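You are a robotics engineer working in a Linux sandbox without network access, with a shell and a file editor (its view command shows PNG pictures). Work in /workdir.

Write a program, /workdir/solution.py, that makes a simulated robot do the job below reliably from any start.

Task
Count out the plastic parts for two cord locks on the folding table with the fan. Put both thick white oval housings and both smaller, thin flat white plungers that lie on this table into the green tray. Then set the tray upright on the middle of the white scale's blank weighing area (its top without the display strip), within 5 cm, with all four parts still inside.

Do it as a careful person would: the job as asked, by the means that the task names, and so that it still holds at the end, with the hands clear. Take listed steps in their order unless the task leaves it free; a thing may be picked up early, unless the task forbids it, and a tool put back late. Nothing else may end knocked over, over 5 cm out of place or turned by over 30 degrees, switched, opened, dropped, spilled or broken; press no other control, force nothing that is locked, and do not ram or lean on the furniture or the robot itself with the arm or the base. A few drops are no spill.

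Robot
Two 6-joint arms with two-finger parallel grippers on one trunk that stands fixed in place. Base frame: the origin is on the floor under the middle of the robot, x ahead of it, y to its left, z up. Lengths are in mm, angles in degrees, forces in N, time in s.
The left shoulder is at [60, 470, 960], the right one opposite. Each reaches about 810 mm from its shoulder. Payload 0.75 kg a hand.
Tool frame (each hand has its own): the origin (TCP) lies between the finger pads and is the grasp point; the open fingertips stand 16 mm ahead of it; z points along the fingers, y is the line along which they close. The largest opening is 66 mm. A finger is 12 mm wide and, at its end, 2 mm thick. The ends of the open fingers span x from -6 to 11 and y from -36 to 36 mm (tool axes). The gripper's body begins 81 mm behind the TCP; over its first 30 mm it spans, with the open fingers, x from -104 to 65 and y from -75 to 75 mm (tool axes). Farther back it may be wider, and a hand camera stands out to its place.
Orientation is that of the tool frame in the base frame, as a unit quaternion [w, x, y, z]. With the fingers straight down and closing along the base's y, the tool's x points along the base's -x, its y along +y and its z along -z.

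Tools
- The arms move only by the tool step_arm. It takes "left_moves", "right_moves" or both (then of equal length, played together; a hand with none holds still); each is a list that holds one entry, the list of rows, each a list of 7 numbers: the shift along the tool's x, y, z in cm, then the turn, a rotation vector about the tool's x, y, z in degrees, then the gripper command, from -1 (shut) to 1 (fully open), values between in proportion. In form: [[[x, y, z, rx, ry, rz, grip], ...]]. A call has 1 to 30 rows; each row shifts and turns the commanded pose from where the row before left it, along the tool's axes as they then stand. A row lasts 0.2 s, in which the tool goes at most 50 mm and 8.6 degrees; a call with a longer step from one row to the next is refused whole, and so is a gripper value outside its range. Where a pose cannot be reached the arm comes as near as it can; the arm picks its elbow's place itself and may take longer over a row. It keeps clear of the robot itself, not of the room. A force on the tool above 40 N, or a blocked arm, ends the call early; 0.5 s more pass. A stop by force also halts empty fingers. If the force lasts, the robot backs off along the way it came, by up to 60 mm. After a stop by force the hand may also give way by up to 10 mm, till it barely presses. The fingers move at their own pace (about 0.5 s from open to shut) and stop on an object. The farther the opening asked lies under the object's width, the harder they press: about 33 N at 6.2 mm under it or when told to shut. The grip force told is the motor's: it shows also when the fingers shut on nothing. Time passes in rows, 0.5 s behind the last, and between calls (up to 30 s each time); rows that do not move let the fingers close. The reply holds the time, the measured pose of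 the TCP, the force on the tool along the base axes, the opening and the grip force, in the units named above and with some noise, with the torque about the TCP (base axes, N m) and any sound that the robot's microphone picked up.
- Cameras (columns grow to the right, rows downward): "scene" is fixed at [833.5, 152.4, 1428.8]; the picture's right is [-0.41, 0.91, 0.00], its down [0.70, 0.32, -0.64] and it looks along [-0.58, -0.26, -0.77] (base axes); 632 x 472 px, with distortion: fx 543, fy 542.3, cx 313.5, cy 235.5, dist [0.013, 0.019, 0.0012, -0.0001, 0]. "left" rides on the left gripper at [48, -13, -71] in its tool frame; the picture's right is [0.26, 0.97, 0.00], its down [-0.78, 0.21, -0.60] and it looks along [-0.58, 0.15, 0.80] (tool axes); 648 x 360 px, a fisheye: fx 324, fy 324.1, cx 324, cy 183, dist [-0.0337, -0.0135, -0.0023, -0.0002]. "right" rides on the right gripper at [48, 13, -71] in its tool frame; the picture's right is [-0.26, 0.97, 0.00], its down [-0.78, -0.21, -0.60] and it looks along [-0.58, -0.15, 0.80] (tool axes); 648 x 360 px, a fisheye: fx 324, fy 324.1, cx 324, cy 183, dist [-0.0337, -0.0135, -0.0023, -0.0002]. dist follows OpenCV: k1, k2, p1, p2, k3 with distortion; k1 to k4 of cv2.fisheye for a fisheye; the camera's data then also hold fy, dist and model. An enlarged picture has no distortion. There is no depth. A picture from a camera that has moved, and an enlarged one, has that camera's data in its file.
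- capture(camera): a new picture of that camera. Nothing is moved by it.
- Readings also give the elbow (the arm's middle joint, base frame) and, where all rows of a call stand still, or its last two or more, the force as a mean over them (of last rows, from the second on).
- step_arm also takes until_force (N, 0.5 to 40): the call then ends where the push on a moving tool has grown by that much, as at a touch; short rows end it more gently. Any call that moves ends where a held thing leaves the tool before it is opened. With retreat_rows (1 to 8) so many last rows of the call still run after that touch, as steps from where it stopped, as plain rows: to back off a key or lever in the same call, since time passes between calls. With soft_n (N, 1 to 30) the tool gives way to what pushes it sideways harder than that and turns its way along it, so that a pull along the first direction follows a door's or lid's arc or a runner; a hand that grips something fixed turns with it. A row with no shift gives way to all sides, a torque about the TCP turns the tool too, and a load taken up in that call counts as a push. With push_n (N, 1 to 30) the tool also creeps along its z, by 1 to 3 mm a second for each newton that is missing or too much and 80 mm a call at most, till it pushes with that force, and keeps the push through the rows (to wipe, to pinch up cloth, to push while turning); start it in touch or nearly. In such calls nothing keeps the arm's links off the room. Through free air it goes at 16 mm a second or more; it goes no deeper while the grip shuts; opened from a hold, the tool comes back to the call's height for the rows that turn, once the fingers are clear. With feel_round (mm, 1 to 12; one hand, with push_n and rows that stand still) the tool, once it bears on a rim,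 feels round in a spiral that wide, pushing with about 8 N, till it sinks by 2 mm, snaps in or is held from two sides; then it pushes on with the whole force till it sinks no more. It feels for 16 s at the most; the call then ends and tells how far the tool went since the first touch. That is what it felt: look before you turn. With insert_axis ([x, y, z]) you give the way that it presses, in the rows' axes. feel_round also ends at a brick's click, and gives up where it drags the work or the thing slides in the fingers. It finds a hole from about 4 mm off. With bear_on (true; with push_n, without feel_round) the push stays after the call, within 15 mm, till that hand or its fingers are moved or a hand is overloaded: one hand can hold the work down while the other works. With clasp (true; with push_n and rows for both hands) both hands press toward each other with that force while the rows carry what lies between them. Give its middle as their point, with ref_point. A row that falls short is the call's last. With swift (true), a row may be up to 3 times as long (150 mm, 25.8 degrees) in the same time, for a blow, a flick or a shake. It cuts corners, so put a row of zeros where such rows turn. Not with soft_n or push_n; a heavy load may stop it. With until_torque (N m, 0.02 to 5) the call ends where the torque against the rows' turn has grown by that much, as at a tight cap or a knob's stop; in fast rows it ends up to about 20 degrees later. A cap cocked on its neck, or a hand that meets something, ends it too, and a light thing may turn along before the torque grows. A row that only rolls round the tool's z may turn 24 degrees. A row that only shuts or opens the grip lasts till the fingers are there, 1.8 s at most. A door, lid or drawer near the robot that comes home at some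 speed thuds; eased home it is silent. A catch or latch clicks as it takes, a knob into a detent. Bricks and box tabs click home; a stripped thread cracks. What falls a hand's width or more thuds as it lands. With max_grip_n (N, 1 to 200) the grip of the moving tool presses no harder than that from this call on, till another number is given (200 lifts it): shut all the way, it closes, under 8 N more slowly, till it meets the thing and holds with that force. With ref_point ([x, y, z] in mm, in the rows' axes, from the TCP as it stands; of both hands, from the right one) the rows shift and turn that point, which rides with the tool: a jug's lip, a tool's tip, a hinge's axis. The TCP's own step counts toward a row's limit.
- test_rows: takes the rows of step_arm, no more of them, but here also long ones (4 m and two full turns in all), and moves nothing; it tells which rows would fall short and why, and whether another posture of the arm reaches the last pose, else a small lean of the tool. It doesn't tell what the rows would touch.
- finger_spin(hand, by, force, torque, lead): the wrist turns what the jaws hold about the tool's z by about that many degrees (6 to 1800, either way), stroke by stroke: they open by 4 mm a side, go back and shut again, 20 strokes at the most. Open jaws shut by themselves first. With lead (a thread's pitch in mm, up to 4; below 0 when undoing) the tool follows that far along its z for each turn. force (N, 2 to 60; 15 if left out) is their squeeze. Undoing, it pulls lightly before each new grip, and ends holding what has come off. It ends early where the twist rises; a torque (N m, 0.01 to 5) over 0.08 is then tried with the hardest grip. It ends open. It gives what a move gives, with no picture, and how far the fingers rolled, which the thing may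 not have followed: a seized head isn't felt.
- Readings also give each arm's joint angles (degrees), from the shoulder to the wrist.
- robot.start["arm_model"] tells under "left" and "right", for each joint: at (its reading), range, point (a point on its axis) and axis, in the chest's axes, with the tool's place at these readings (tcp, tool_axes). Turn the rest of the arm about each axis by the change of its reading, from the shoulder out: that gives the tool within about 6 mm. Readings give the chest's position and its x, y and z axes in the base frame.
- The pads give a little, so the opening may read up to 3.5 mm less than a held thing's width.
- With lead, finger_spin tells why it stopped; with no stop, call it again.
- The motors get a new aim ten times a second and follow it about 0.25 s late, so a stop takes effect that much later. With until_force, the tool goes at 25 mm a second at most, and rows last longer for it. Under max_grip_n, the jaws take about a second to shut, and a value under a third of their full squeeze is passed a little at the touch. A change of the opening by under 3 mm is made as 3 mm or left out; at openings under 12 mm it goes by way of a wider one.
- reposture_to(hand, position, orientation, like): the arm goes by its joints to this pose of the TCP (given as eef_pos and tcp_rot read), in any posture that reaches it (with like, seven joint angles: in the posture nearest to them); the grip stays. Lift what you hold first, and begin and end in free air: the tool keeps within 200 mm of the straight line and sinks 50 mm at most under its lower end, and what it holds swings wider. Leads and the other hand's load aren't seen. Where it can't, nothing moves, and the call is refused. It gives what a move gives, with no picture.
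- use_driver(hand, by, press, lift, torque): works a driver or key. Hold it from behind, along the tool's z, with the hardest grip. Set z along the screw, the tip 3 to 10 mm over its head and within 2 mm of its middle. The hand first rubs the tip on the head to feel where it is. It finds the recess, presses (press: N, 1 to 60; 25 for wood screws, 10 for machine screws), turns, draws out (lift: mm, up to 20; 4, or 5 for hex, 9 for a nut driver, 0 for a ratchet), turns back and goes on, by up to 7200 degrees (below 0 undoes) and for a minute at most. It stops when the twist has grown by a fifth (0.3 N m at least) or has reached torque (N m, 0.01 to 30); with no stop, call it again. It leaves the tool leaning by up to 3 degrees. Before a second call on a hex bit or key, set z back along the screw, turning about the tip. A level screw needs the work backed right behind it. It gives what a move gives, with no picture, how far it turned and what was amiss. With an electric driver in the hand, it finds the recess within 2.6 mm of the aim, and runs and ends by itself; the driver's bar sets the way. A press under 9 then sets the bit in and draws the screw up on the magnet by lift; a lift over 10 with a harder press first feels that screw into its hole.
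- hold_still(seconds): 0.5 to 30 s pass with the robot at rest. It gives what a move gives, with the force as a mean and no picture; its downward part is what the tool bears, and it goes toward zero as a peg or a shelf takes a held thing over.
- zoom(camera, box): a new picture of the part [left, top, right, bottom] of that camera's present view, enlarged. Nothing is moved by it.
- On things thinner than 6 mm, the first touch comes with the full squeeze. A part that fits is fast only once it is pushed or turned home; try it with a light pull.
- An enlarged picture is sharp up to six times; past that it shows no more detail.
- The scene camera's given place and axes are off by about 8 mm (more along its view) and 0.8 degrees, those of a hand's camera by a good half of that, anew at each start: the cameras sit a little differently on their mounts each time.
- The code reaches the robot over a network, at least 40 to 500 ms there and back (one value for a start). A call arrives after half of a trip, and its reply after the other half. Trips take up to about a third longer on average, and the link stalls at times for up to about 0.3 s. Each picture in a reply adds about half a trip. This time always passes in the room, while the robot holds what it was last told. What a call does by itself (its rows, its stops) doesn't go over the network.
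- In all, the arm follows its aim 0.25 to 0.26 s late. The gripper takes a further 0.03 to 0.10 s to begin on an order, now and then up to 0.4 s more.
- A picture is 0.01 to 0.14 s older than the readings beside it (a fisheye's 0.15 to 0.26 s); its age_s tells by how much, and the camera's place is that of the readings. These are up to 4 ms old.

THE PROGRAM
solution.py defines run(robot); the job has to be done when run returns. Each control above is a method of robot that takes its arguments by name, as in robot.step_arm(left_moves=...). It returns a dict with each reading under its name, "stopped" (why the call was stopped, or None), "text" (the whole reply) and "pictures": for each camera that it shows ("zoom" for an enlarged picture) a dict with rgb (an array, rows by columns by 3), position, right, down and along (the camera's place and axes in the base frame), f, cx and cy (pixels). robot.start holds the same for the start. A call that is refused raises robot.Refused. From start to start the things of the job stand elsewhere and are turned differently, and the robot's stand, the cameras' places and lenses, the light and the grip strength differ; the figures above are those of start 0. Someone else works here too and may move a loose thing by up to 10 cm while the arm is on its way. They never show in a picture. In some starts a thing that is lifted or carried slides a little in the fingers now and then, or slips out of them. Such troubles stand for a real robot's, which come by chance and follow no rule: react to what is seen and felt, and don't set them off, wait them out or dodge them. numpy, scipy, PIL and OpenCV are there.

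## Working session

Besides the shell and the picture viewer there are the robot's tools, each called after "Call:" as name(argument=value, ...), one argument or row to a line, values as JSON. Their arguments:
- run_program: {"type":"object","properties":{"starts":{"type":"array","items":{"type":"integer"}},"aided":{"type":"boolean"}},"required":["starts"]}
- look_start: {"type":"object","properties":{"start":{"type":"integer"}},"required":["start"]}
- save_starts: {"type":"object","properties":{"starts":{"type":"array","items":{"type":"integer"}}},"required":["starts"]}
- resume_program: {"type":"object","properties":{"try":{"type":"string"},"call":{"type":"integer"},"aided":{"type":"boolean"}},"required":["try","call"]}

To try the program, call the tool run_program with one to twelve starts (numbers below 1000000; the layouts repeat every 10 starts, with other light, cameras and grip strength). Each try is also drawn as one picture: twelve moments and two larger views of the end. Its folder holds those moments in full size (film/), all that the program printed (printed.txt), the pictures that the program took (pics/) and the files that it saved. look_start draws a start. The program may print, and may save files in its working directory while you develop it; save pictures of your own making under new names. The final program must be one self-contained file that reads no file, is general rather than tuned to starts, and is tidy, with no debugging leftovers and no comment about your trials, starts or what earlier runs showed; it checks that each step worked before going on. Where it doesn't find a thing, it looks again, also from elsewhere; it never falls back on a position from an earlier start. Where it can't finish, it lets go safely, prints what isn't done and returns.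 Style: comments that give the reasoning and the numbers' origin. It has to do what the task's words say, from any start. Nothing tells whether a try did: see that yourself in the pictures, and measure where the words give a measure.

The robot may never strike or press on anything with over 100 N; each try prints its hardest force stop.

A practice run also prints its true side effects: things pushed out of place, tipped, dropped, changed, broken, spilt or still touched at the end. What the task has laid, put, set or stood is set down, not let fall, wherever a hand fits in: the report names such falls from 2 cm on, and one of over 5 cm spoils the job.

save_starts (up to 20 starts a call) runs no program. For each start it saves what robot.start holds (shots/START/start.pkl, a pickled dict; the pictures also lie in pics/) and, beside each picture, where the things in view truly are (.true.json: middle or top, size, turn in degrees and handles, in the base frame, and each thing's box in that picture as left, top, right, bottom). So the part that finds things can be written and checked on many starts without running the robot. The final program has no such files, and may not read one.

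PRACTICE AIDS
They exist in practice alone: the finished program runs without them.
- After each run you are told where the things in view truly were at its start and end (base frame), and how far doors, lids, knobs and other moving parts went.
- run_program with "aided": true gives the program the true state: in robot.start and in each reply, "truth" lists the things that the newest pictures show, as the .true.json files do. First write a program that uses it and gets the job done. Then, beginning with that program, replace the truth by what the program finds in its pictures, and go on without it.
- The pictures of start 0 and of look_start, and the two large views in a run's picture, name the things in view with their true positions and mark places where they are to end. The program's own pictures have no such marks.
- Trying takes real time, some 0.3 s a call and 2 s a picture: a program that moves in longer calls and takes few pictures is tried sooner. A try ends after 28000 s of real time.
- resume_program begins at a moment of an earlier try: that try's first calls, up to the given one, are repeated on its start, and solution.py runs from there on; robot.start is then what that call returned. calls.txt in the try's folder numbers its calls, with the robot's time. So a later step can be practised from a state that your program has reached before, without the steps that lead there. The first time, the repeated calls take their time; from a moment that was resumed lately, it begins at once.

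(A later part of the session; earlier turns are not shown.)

View /tmp/m0.png

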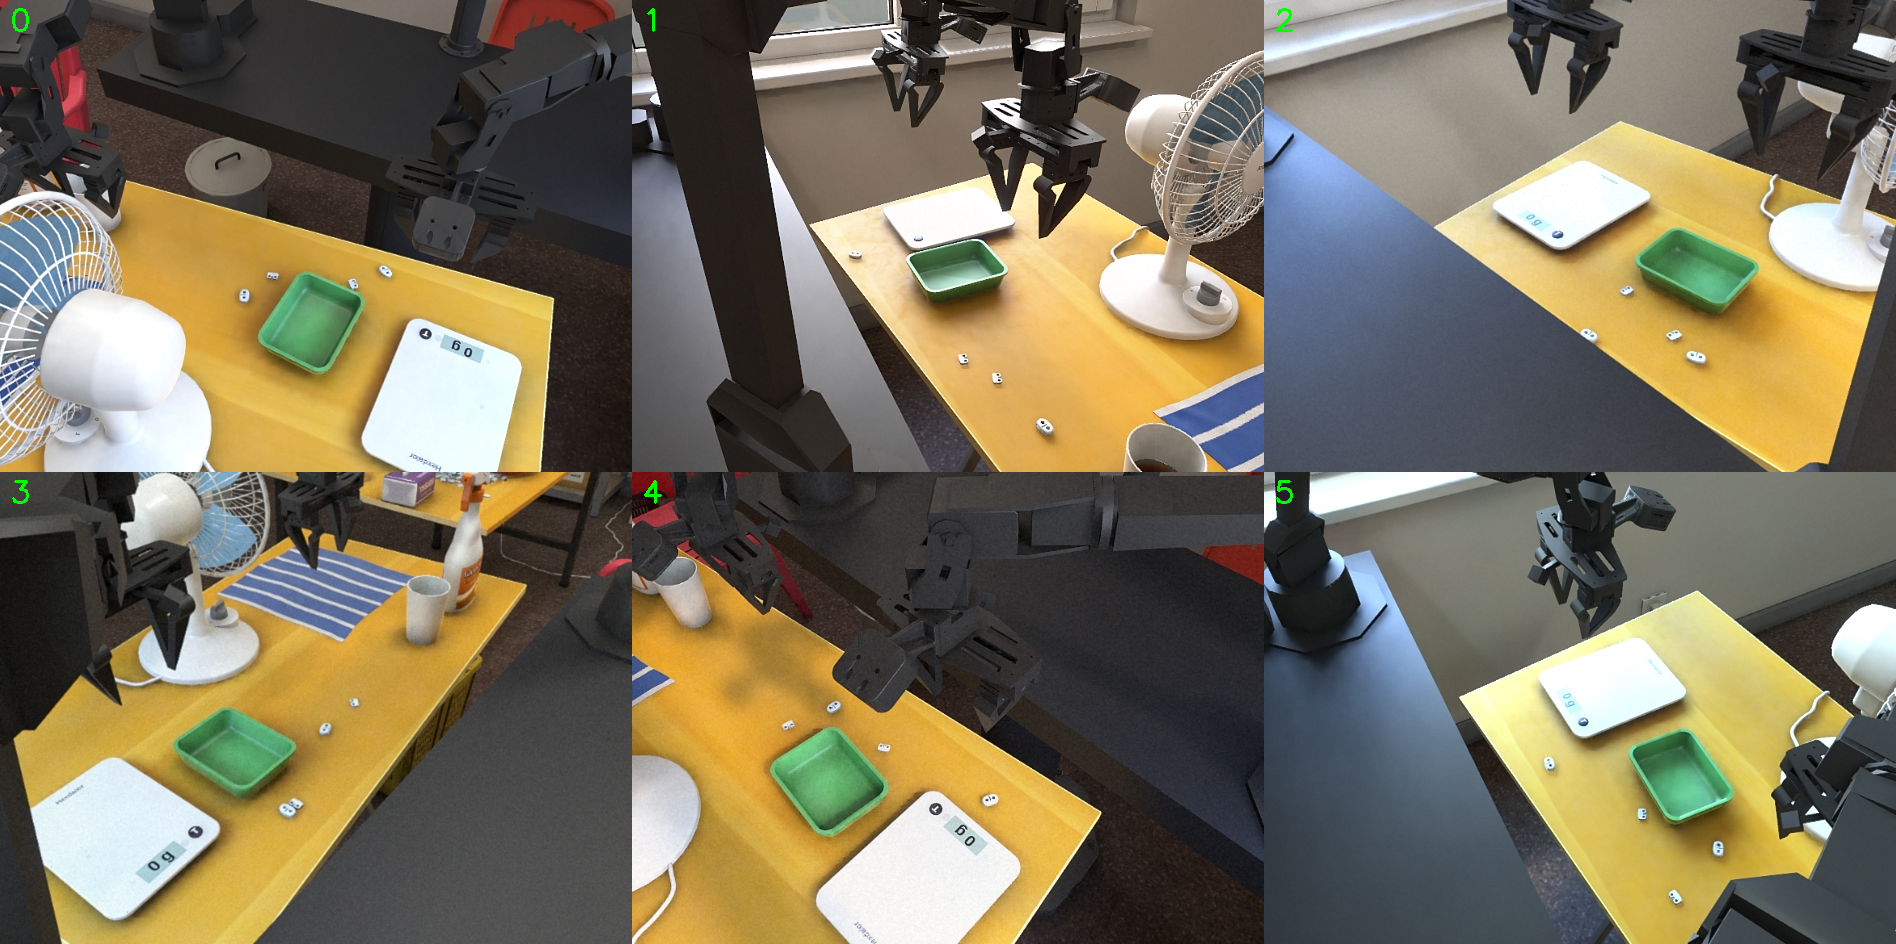

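View /tmp/m1.png

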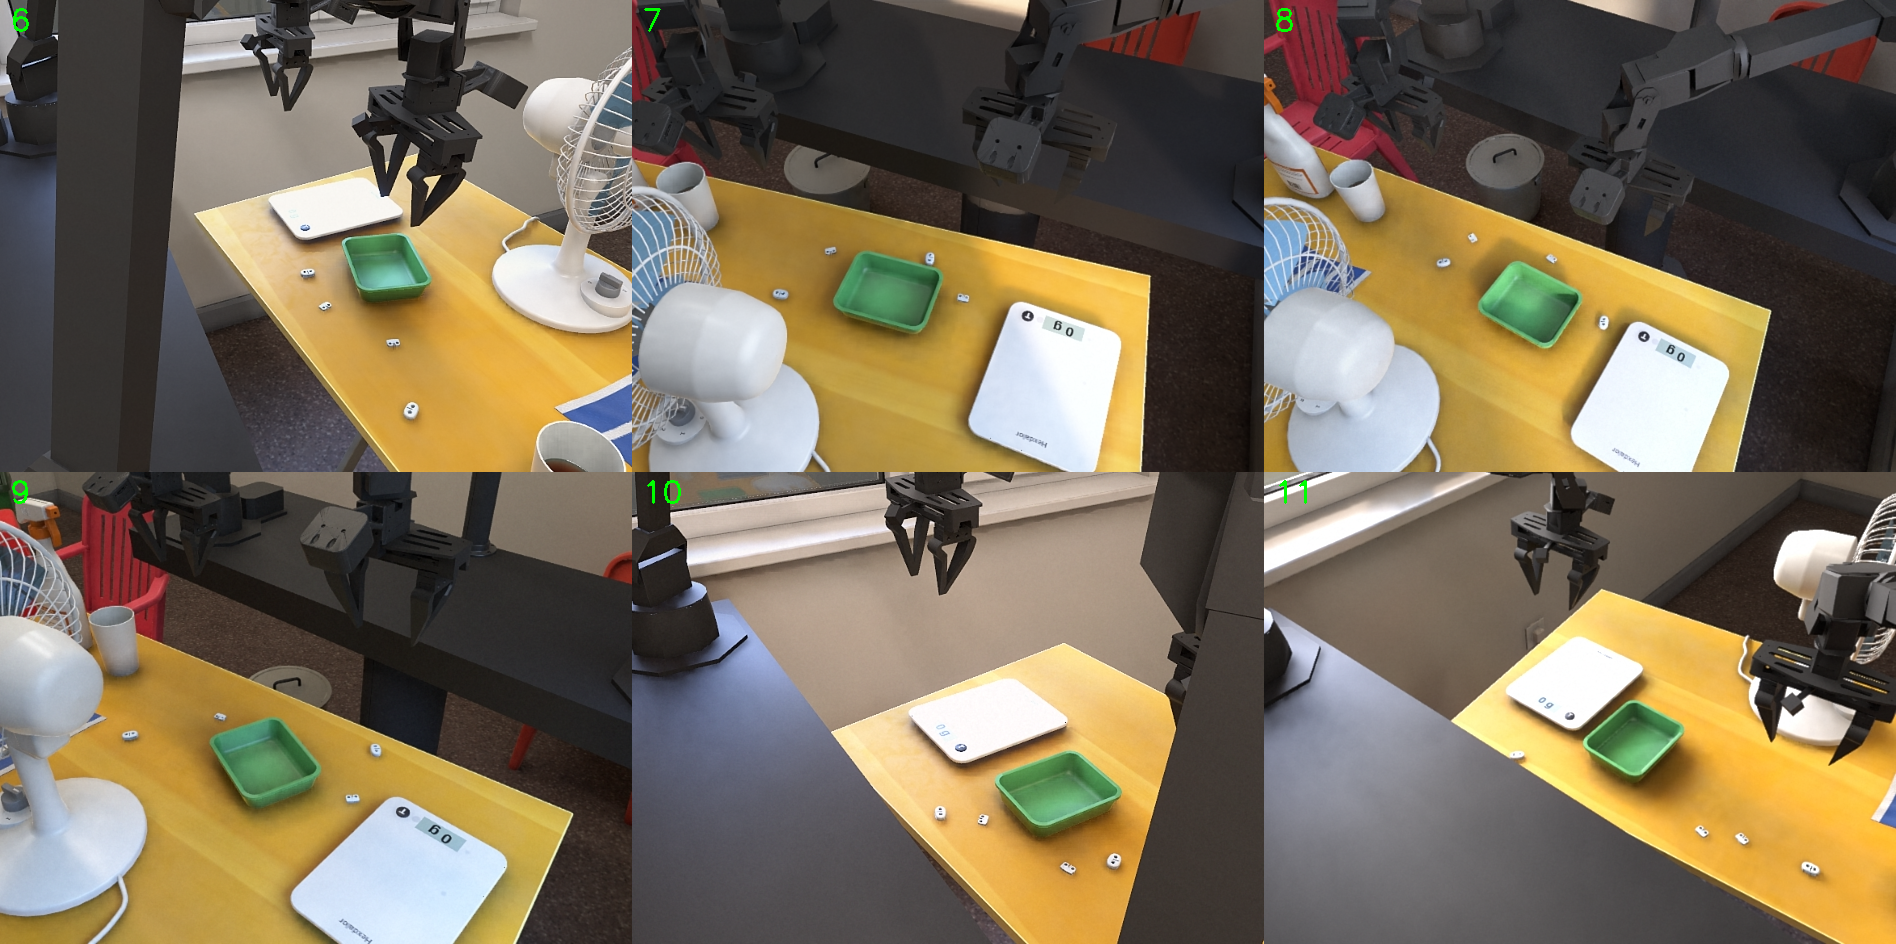

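```bash
cd /workdir; cat > /tmp/a.py <<'E'
import pickle, json, numpy as np, cv2
a=[cv2.imread(f'shots/{s}/pics/000_{c}.png') for s in range(6) for c in ['left','right']]
cv2.imwrite('/tmp/h.png',np.vstack([np.hstack(a[i:i+3]) for i in range(0,12,3)]))
ims=[cv2.imread(f'shots/{s}/pics/000_scene.png') for s in range(12,20)]
ims.append(ims[0]*0)
cv2.imwrite('/tmp/m2.png',np.vstack([np.hstack(ims[i:i+3]) for i in range(0,9,3)]))
E
python3 /tmp/a.py
```

```text
(no output)
```

View /tmp/h.png

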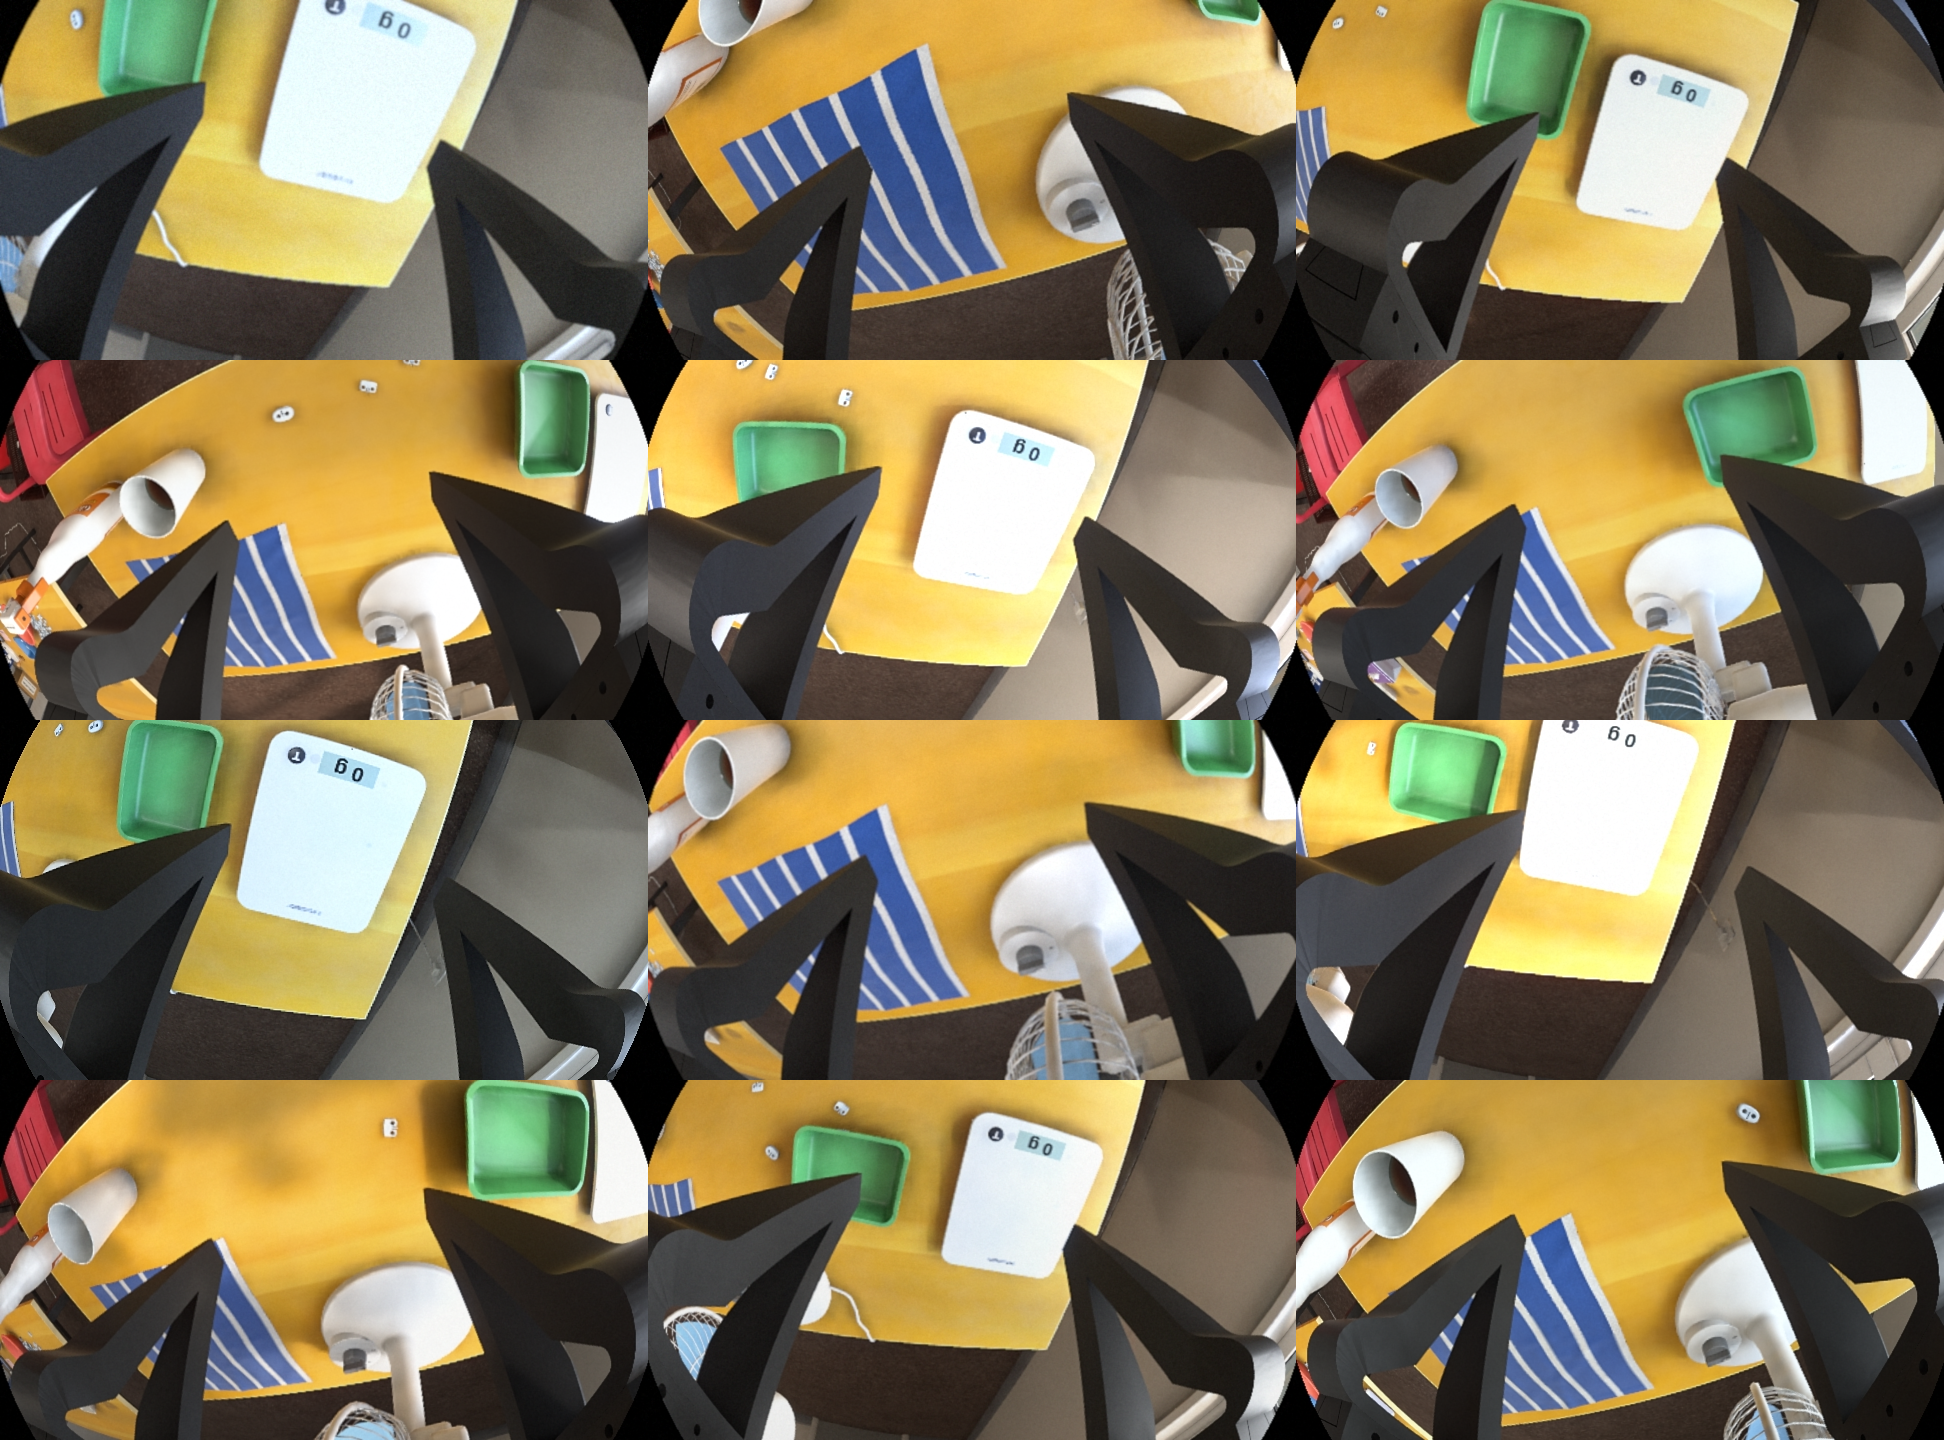

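View /tmp/m2.png

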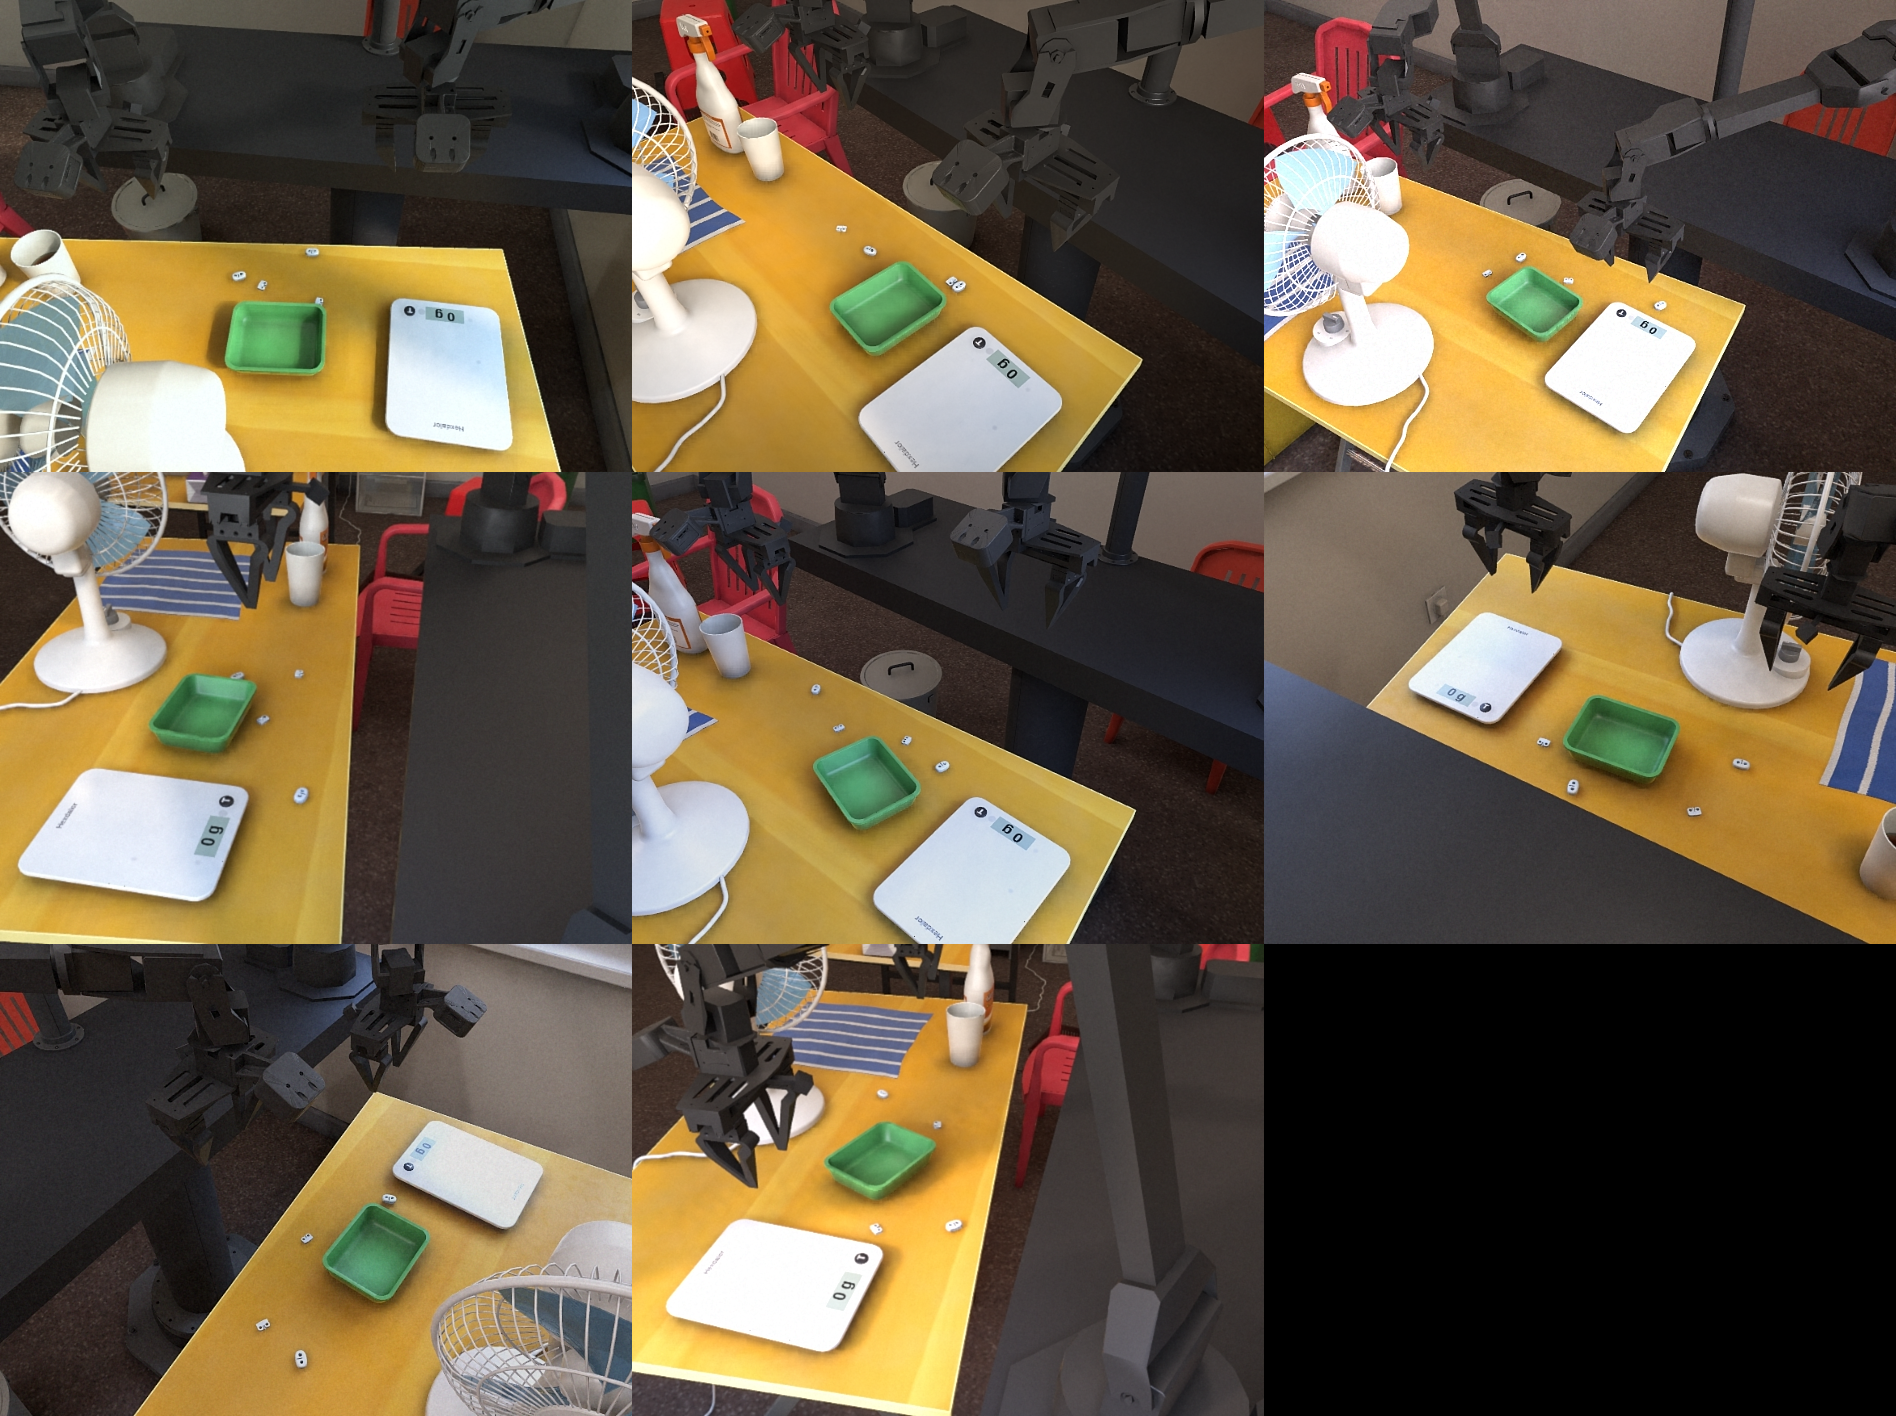

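```bash
cd /workdir; cat > /tmp/a.py <<'E'
import pickle, json, numpy as np, cv2
from scipy.spatial.transform import Rotation as Rot
np.set_printoptions(precision=2,suppress=True,linewidth=200)
for s in range(20):
    d=pickle.load(open(f'shots/{s}/start.pkl','rb'))
    o=[]
    for h in ['left','right']:
        q=d[h+'_tcp_rot'];R=Rot.from_quat(q[1:]+q[:1]).as_matrix();p=np.array(d[h+'_eef_pos'])
        c=d['pictures'][h]
        o+=[R.T@(c['position']-p),R.T@c['along'],c['f'],c['cx'],c['cy'],c['rgb'].shape[:2]]
    print(s,*o,c['dist']*100,c['model'],d['pictures']['scene'].get('model'))
E
python3 /tmp/a.py; free -g; pip list 2>/dev/null | head -30; python3 --version
```

```text
0 [ 48.11 -12.88 -70.75] [-0.58  0.15  0.8 ] 324.0 324.0 183.0 (360, 648) [ 49.17  13.44 -70.02] [-0.58 -0.15  0.8 ] 324.0 324.0 183.0 (360, 648) [-3.37 -1.35 -0.23 -0.02] fisheye radial
1 [ 47.68 -12.74 -70.78] [-0.58  0.15  0.8 ] 324.0 324.0 183.0 (360, 648) [ 47.1   12.37 -70.69] [-0.58 -0.15  0.8 ] 324.0 324.0 183.0 (360, 648) [-3.37 -1.35 -0.23 -0.02] fisheye radial
2 [ 47.97 -12.75 -71.08] [-0.58  0.15  0.8 ] 324.0 324.0 183.0 (360, 648) [ 49.14  12.47 -70.38] [-0.58 -0.15  0.8 ] 324.0 324.0 183.0 (360, 648) [-3.37 -1.35 -0.23 -0.02] fisheye radial
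3 [ 48.11 -13.08 -70.85] [-0.58  0.15  0.8 ] 324.0 324.0 183.0 (360, 648) [ 48.12  11.63 -70.42] [-0.58 -0.15  0.8 ] 324.0 324.0 183.0 (360, 648) [-3.37 -1.35 -0.23 -0.02] fisheye radial
4 [ 47.94 -12.59 -70.75] [-0.58  0.15  0.8 ] 324.0 324.0 183.0 (360, 648) [ 47.12  13.18 -70.4 ] [-0.57 -0.15  0.8 ] 324.0 324.0 183.0 (360, 648) [-3.37 -1.35 -0.23 -0.02] fisheye radial
5 [ 47.74 -12.84 -70.98] [-0.57  0.15  0.8 ] 324.0 324.0 183.0 (360, 648) [ 47.02  11.92 -70.32] [-0.58 -0.15  0.8 ] 324.0 324.0 183.0 (360, 648) [-3.37 -1.35 -0.23 -0.02] fisheye radial
6 [ 47.96 -12.59 -70.45] [-0.58  0.15  0.8 ] 324.0 324.0 183.0 (360, 648) [ 47.04  12.63 -70.43] [-0.58 -0.15  0.8 ] 324.0 324.0 183.0 (360, 648) [-3.37 -1.35 -0.23 -0.02] fisheye radial
7 [ 47.5  -12.64 -70.97] [-0.58  0.15  0.8 ] 324.0 324.0 183.0 (360, 648) [ 47.01  11.99 -70.1 ] [-0.58 -0.15  0.8 ] 324.0 324.0 183.0 (360, 648) [-3.37 -1.35 -0.23 -0.02] fisheye radial
8 [ 47.84 -12.99 -70.65] [-0.58  0.15  0.8 ] 324.0 324.0 183.0 (360, 648) [ 48.08  11.49 -70.24] [-0.58 -0.15  0.8 ] 324.0 324.0 183.0 (360, 648) [-3.37 -1.35 -0.23 -0.02] fisheye radial
9 [ 47.77 -12.69 -71.05] [-0.58  0.15  0.8 ] 324.0 324.0 183.0 (360, 648) [ 47.3   11.94 -70.03] [-0.58 -0.15  0.8 ] 324.0 324.0 183.0 (360, 648) [-3.37 -1.35 -0.23 -0.02] fisheye radial
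10 [ 48.44 -12.49 -70.54] [-0.58  0.15  0.8 ] 324.0 324.0 183.0 (360, 648) [ 47.73  14.07 -70.21] [-0.57 -0.15  0.8 ] 324.0 324.0 183.0 (360, 648) [-3.37 -1.35 -0.23 -0.02] fisheye radial
11 [ 48.11 -12.89 -71.15] [-0.58  0.15  0.8 ] 324.0 324.0 183.0 (360, 648) [ 48.86  13.38 -70.29] [-0.58 -0.15  0.8 ] 324.0 324.0 183.0 (360, 648) [-3.37 -1.35 -0.23 -0.02] fisheye radial
12 [ 48.24 -12.94 -70.88] [-0.58  0.15  0.8 ] 324.0 324.0 183.0 (360, 648) [ 49.14  12.52 -70.36] [-0.58 -0.15  0.8 ] 324.0 324.0 183.0 (360, 648) [-3.37 -1.35 -0.23 -0.02] fisheye radial
13 [ 47.84 -13.03 -70.73] [-0.58  0.15  0.8 ] 324.0 324.0 183.0 (360, 648) [ 48.04  11.67 -69.99] [-0.58 -0.15  0.8 ] 324.0 324.0 183.0 (360, 648) [-3.37 -1.35 -0.23 -0.02] fisheye radial
14 [ 48.04 -12.58 -71.05] [-0.57  0.15  0.8 ] 324.0 324.0 183.0 (360, 648) [ 48.02  13.67 -70.41] [-0.58 -0.15  0.8 ] 324.0 324.0 183.0 (360, 648) [-3.37 -1.35 -0.23 -0.02] fisheye radial
15 [ 48.04 -12.78 -71.05] [-0.58  0.15  0.8 ] 324.0 324.0 183.0 (360, 648) [ 47.24  13.67 -70.41] [-0.58 -0.15  0.8 ] 324.0 324.0 183.0 (360, 648) [-3.37 -1.35 -0.23 -0.02] fisheye radial
16 [ 47.72 -13.09 -70.75] [-0.58  0.15  0.8 ] 324.0 324.0 183.0 (360, 648) [ 48.5   11.13 -70.3 ] [-0.58 -0.15  0.8 ] 324.0 324.0 183.0 (360, 648) [-3.37 -1.35 -0.23 -0.02] fisheye radial
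17 [ 48.04 -12.74 -70.98] [-0.58  0.15  0.8 ] 324.0 324.0 183.0 (360, 648) [ 48.82  12.48 -70.49] [-0.58 -0.15  0.8 ] 324.0 324.0 183.0 (360, 648) [-3.37 -1.35 -0.23 -0.02] fisheye radial
18 [ 48.34 -12.73 -71.02] [-0.57  0.15  0.8 ] 324.0 324.0 183.0 (360, 648) [ 47.39  14.13 -70.33] [-0.58 -0.15  0.8 ] 324.0 324.0 183.0 (360, 648) [-3.37 -1.35 -0.23 -0.02] fisheye radial
19 [ 48.39 -12.77 -71.  ] [-0.58  0.15  0.8 ] 324.0 324.0 183.0 (360, 648) [ 48.69  13.7  -69.95] [-0.58 -0.15  0.8 ] 324.0 324.0 183.0 (360, 648) [-3.37 -1.35 -0.23 -0.02] fisheye radial
               total        used        free      shared  buff/cache   available
Mem:               3           0           3           0           0           3
Swap:              0           0           0
Python 3.13.15
```

```bash
mkdir -p /workdir/dev; cd /workdir; cat > solution.py <<'E'
import numpy as np, pickle, os
from scipy.spatial.transform import Rotation as Rot
def show(r,h='left'):
    print(r['time_s'],r[h+'_eef_pos'],r[h+'_tcp_rot'],r[h+'_wrist_force'],r[h+'_gripper_width'],r[h+'_grip_force'],r['stopped'],list(r.get('pictures',{})))
def run(robot):
    print(os.getcwd(),[a for a in dir(robot) if not a.startswith('_')])
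    show(robot.start)
    r=robot.step_arm(left_moves=[[[0,0,0,0,0,0,1]]]);print(r['text']);print(r.keys());show(r)
    for i in range(3):
        r=robot.step_arm(left_moves=[[[0,0,0,0,0,0,1]]]);show(r)
    r=robot.step_arm(left_moves=[[[3,0,0,0,0,0,1]]*3]);show(r)
    for i in range(3):
        r=robot.step_arm(left_moves=[[[0,0,0,0,0,0,1]]]);show(r)
    for i in range(8):
        r=robot.step_arm(left_moves=[[[-0.1,0,0,0,0,0,1]]]);show(r)
    for i in range(8):
        r=robot.step_arm(left_moves=[[[0,0,-0.1,0,0,0,1]]]);show(r)
    for i in range(12):
        r=robot.step_arm(left_moves=[[[0,0,0.1,0,0,0,1]]]);show(r)
    for g in [1,0.5,0,-0.3,-0.6,-1]:
        r=robot.step_arm(left_moves=[[[0,0,0,0,0,0,g]]*2],right_moves=[[[0,0,0,0,0,0,g]]*2]);show(r)
        r=robot.capture(camera='left');show(r) if 'left_eef_pos' in r else print(r.keys())
        r=robot.capture(camera='right')
    print(r['text'])
    r=robot.zoom(camera='left',box=[224,60,424,200]);print(r['text'],{k:(v if k!='rgb' else v.shape) for k,v in r['pictures']['zoom'].items()})
    r=robot.zoom(camera='scene',box=[230,250,410,385]);print(r['text'],{k:(v if k!='rgb' else v.shape) for k,v in r['pictures']['zoom'].items()})
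    r=robot.zoom(camera='scene',box=[330,250,410,310]);print(r['text'],{k:(v if k!='rgb' else v.shape) for k,v in r['pictures']['zoom'].items()})
    r=robot.test_rows(left_moves=[[[0,-10,0,0,0,0,1]]*4]);print(r)
    r=robot.hold_still(seconds=1);print(r['text'])
E
```

```text
(no output)
```

Call:
run_program(
  starts=[0],
  aided=true,
)

```text
start 0: the program ran to its end; ended at 42 s after 59 calls; force stops 0; side effects: none; picture: runs/002_start0/film.png
truly, at the start (base frame, mm): cord lock housing middle [292.0, 39.0, 704.0], turned 64.0 degrees; pass tray top [441.0, -23.0, 704.0], turned -3.0 degrees; cord lock plunger middle [380.0, -124.0, 702.0], turned 107.0 degrees; cord lock housing middle [434.0, -146.0, 704.0], turned -153.0 degrees; cord lock plunger middle [336.0, 1.0, 702.0], turned -138.0 degrees; green parts tray middle [441.0, -23.0, 717.0], turned -3.0 degrees; kitchen scale pan top [488.0, 190.0, 718.0], turned -90.0 degrees; desk fan vanes middle [696.0, -206.0, 965.0], turned to -0.0 degrees (shut 0.0, open 180.0); kitchen scale tare button middle [384.0, 135.0, 719.0], slid to -0.0 (shut 0.0, open 2.0); beaker of tea middle [400.0, -450.0, 753.0], turned -90.0 degrees; kitchen scale middle [470.0, 190.0, 709.0], turned -90.0 degrees; desk fan middle [689.0, -165.0, 899.0], turned 10.0 degrees; desk fan speed dial middle [701.0, -234.0, 747.0], turned to 0.0 degrees (shut 0.0, open 120.0); folding table middle [549.0, -201.0, 350.0], turned -84.0 degrees; dish cloth middle [671.0, -491.0, 701.0], its own corners [[505.0, -344.0, 701.0], [524.0, -646.0, 702.0], [827.0, -633.0, 701.0], [809.0, -331.0, 703.0]], 100% lying open; spray bottle middle [410.0, -600.0, 835.0], turned -84.0 degrees
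truly, at the end (base frame, mm): cord lock housing middle [292.0, 39.0, 704.0], turned 64.0 degrees; pass tray top [441.0, -23.0, 704.0], turned -3.0 degrees; cord lock plunger middle [380.0, -124.0, 702.0], turned 107.0 degrees; cord lock housing middle [434.0, -146.0, 704.0], turned -153.0 degrees; cord lock plunger middle [336.0, 1.0, 702.0], turned -138.0 degrees; green parts tray middle [441.0, -23.0, 717.0], turned -3.0 degrees; kitchen scale pan top [488.0, 190.0, 718.0], turned -90.0 degrees; desk fan vanes middle [696.0, -206.0, 965.0], turned to -0.0 degrees (shut 0.0, open 180.0); kitchen scale tare button middle [384.0, 135.0, 719.0], slid to -0.0 (shut 0.0, open 2.0); beaker of tea middle [400.0, -450.0, 753.0], turned -90.0 degrees; desk fan middle [689.0, -165.0, 899.0], turned 10.0 degrees; desk fan speed dial middle [701.0, -234.0, 747.0], turned to 0.0 degrees (shut 0.0, open 120.0); kitchen scale middle [470.0, 190.0, 709.0], turned -90.0 degrees; folding table middle [549.0, -201.0, 350.0], turned -84.0 degrees; dish cloth middle [671.0, -491.0, 701.0], its own corners [[505.0, -344.0, 701.0], [524.0, -646.0, 702.0], [827.0, -633.0, 701.0], [809.0, -331.0, 703.0]], 100% lying open; spray bottle middle [410.0, -600.0, 835.0], turned -84.0 degrees
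truly, parts that move: desk fan vanes turns from 0 (shut) to 180 (open) degrees: -0 at the start, -0 to -0 on the way, -0 at the end; kitchen scale tare button slides from 0 (shut) to 2 (open) mm: -0 at the start, -0 to -0 on the way, -0 at the end; desk fan speed dial turns from 0 (shut) to 120 (open) degrees: 0 at the start, 0 to 0 on the way, 0 at the end
: [146.0, 140.0], 'yaw': -90.0}, {'name': 'desk fan vanes', 'centre': [696.0, -206.0, 965.0], 'moves': 'turns', 'axis': [-0.17, 0.98, 0.0], 'pivot': [692.0, -180.0, 965.0], 'now': -0.0, 'shut_open': [0.0, 180.0]}, {'name': 'kitchen scale tare button', 'centre': [384.0, 135.0, 719.0], 'handles': [[384.0, 135.0, 720.0]], 'moves': 'slides', 'axis': [0.0, 0.0, -1.0], 'now': -0.0, 'shut_open': [0.0, 2.0]}, {'name': 'beaker of tea', 'centre': [400.0, -450.0, 753.0], 'size': [74.0, 72.0, 105.0], 'yaw': -90.0, 'tilt': 0, 'foot_top_z': [700.0, 805.0]}, {'name': 'desk fan', 'centre': [689.0, -165.0, 899.0], 'size': [268.0, 220.0, 399.0], 'yaw': 10.0, 'tilt': 0, 'foot_top_z': [700.0, 1099.0], 'handles': [[690.0, -170.0, 837.0]]}, {'name': 'desk fan speed dial', 'centre': [701.0, -234.0, 747.0], 'handles': [[701.0, -234.0, 746.0]], 'moves': 'turns', 'axis': [0.0, 0.0, -1.0], 'pivot': [701.0, -234.0, 736.0], 'now': 0.0, 'shut_open': [0.0, 120.0]}, {'name': 'kitchen scale', 'centre': [470.0, 190.0, 709.0], 'size': [170.0, 220.0, 18.0], 'yaw': -90.0, 'tilt': 0, 'foot_top_z': [700.0, 718.0]}, {'name': 'folding table', 'centre': [549.0, -201.0, 350.0], 'size': [1060.0, 550.0, 700.0], 'yaw': -84.0, 'tilt': 0, 'foot_top_z': [0.0, 700.0]}, {'name': 'dish cloth', 'centre': [671.0, -491.0, 701.0], 'corners': [[827.0, -633.0, 701.0], [809.0, -331.0, 703.0], [505.0, -344.0, 701.0], [524.0, -646.0, 702.0]], 'top_z': 703.0, 'own_corners': [[505.0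, -344.0, 701.0], [524.0, -646.0, 702.0], [827.0, -633.0, 701.0], [809.0, -331.0, 703.0]], 'lies_open': 1.0}, {'name': 'spray bottle', 'centre': [410.0, -600.0, 835.0], 'size': [111.0, 58.0, 270.0], 'yaw': -84.0, 'tilt': 0, 'foot_top_z': [700.0, 970.0]}], 'pictures': {}}
time_s: 41.6
left_eef_pos: [316.9, 125.2, 940.5]
left_tcp_rot: [-0.002, -0.001, 1.0, 0.002]
left_wrist_force: [3.6, -7.0, 2.7]
left_mean force: [4.29, -6.43, 3.46]
left_wrist_torque: [0.31, 0.15, 0.01]
left_gripper_width: 0.0
left_grip_force: 25.9
left_joint angles: [53.3, 17.1, 0.0, 90.2, 0.0, 73.2, 53.3]
left_elbow: [147.0, 354.1, 1229.0]
right_eef_pos: [511.2, -308.7, 918.6]
right_tcp_rot: [-0.006, -0.001, 1.0, -0.004]
right_wrist_force: [1.0, -0.2, 1.0]
right_mean force: [1.15, 0.68, 1.4]
right_wrist_torque: [-0.16, 0.22, 0.01]
right_gripper_width: 0.0
right_grip_force: 25.4
right_joint angles: [19.7, 27.8, 0.0, 77.5, -0.1, 75.5, 19.6]
right_elbow: [241.1, -405.0, 1198.0]
chest position: [-0.0, 0.1, 960.0]
chest axes: [[1.0, 0.0, 0.0], [0.0, 1.0, 0.0], [0.0, 0.0, 1.0]]
```

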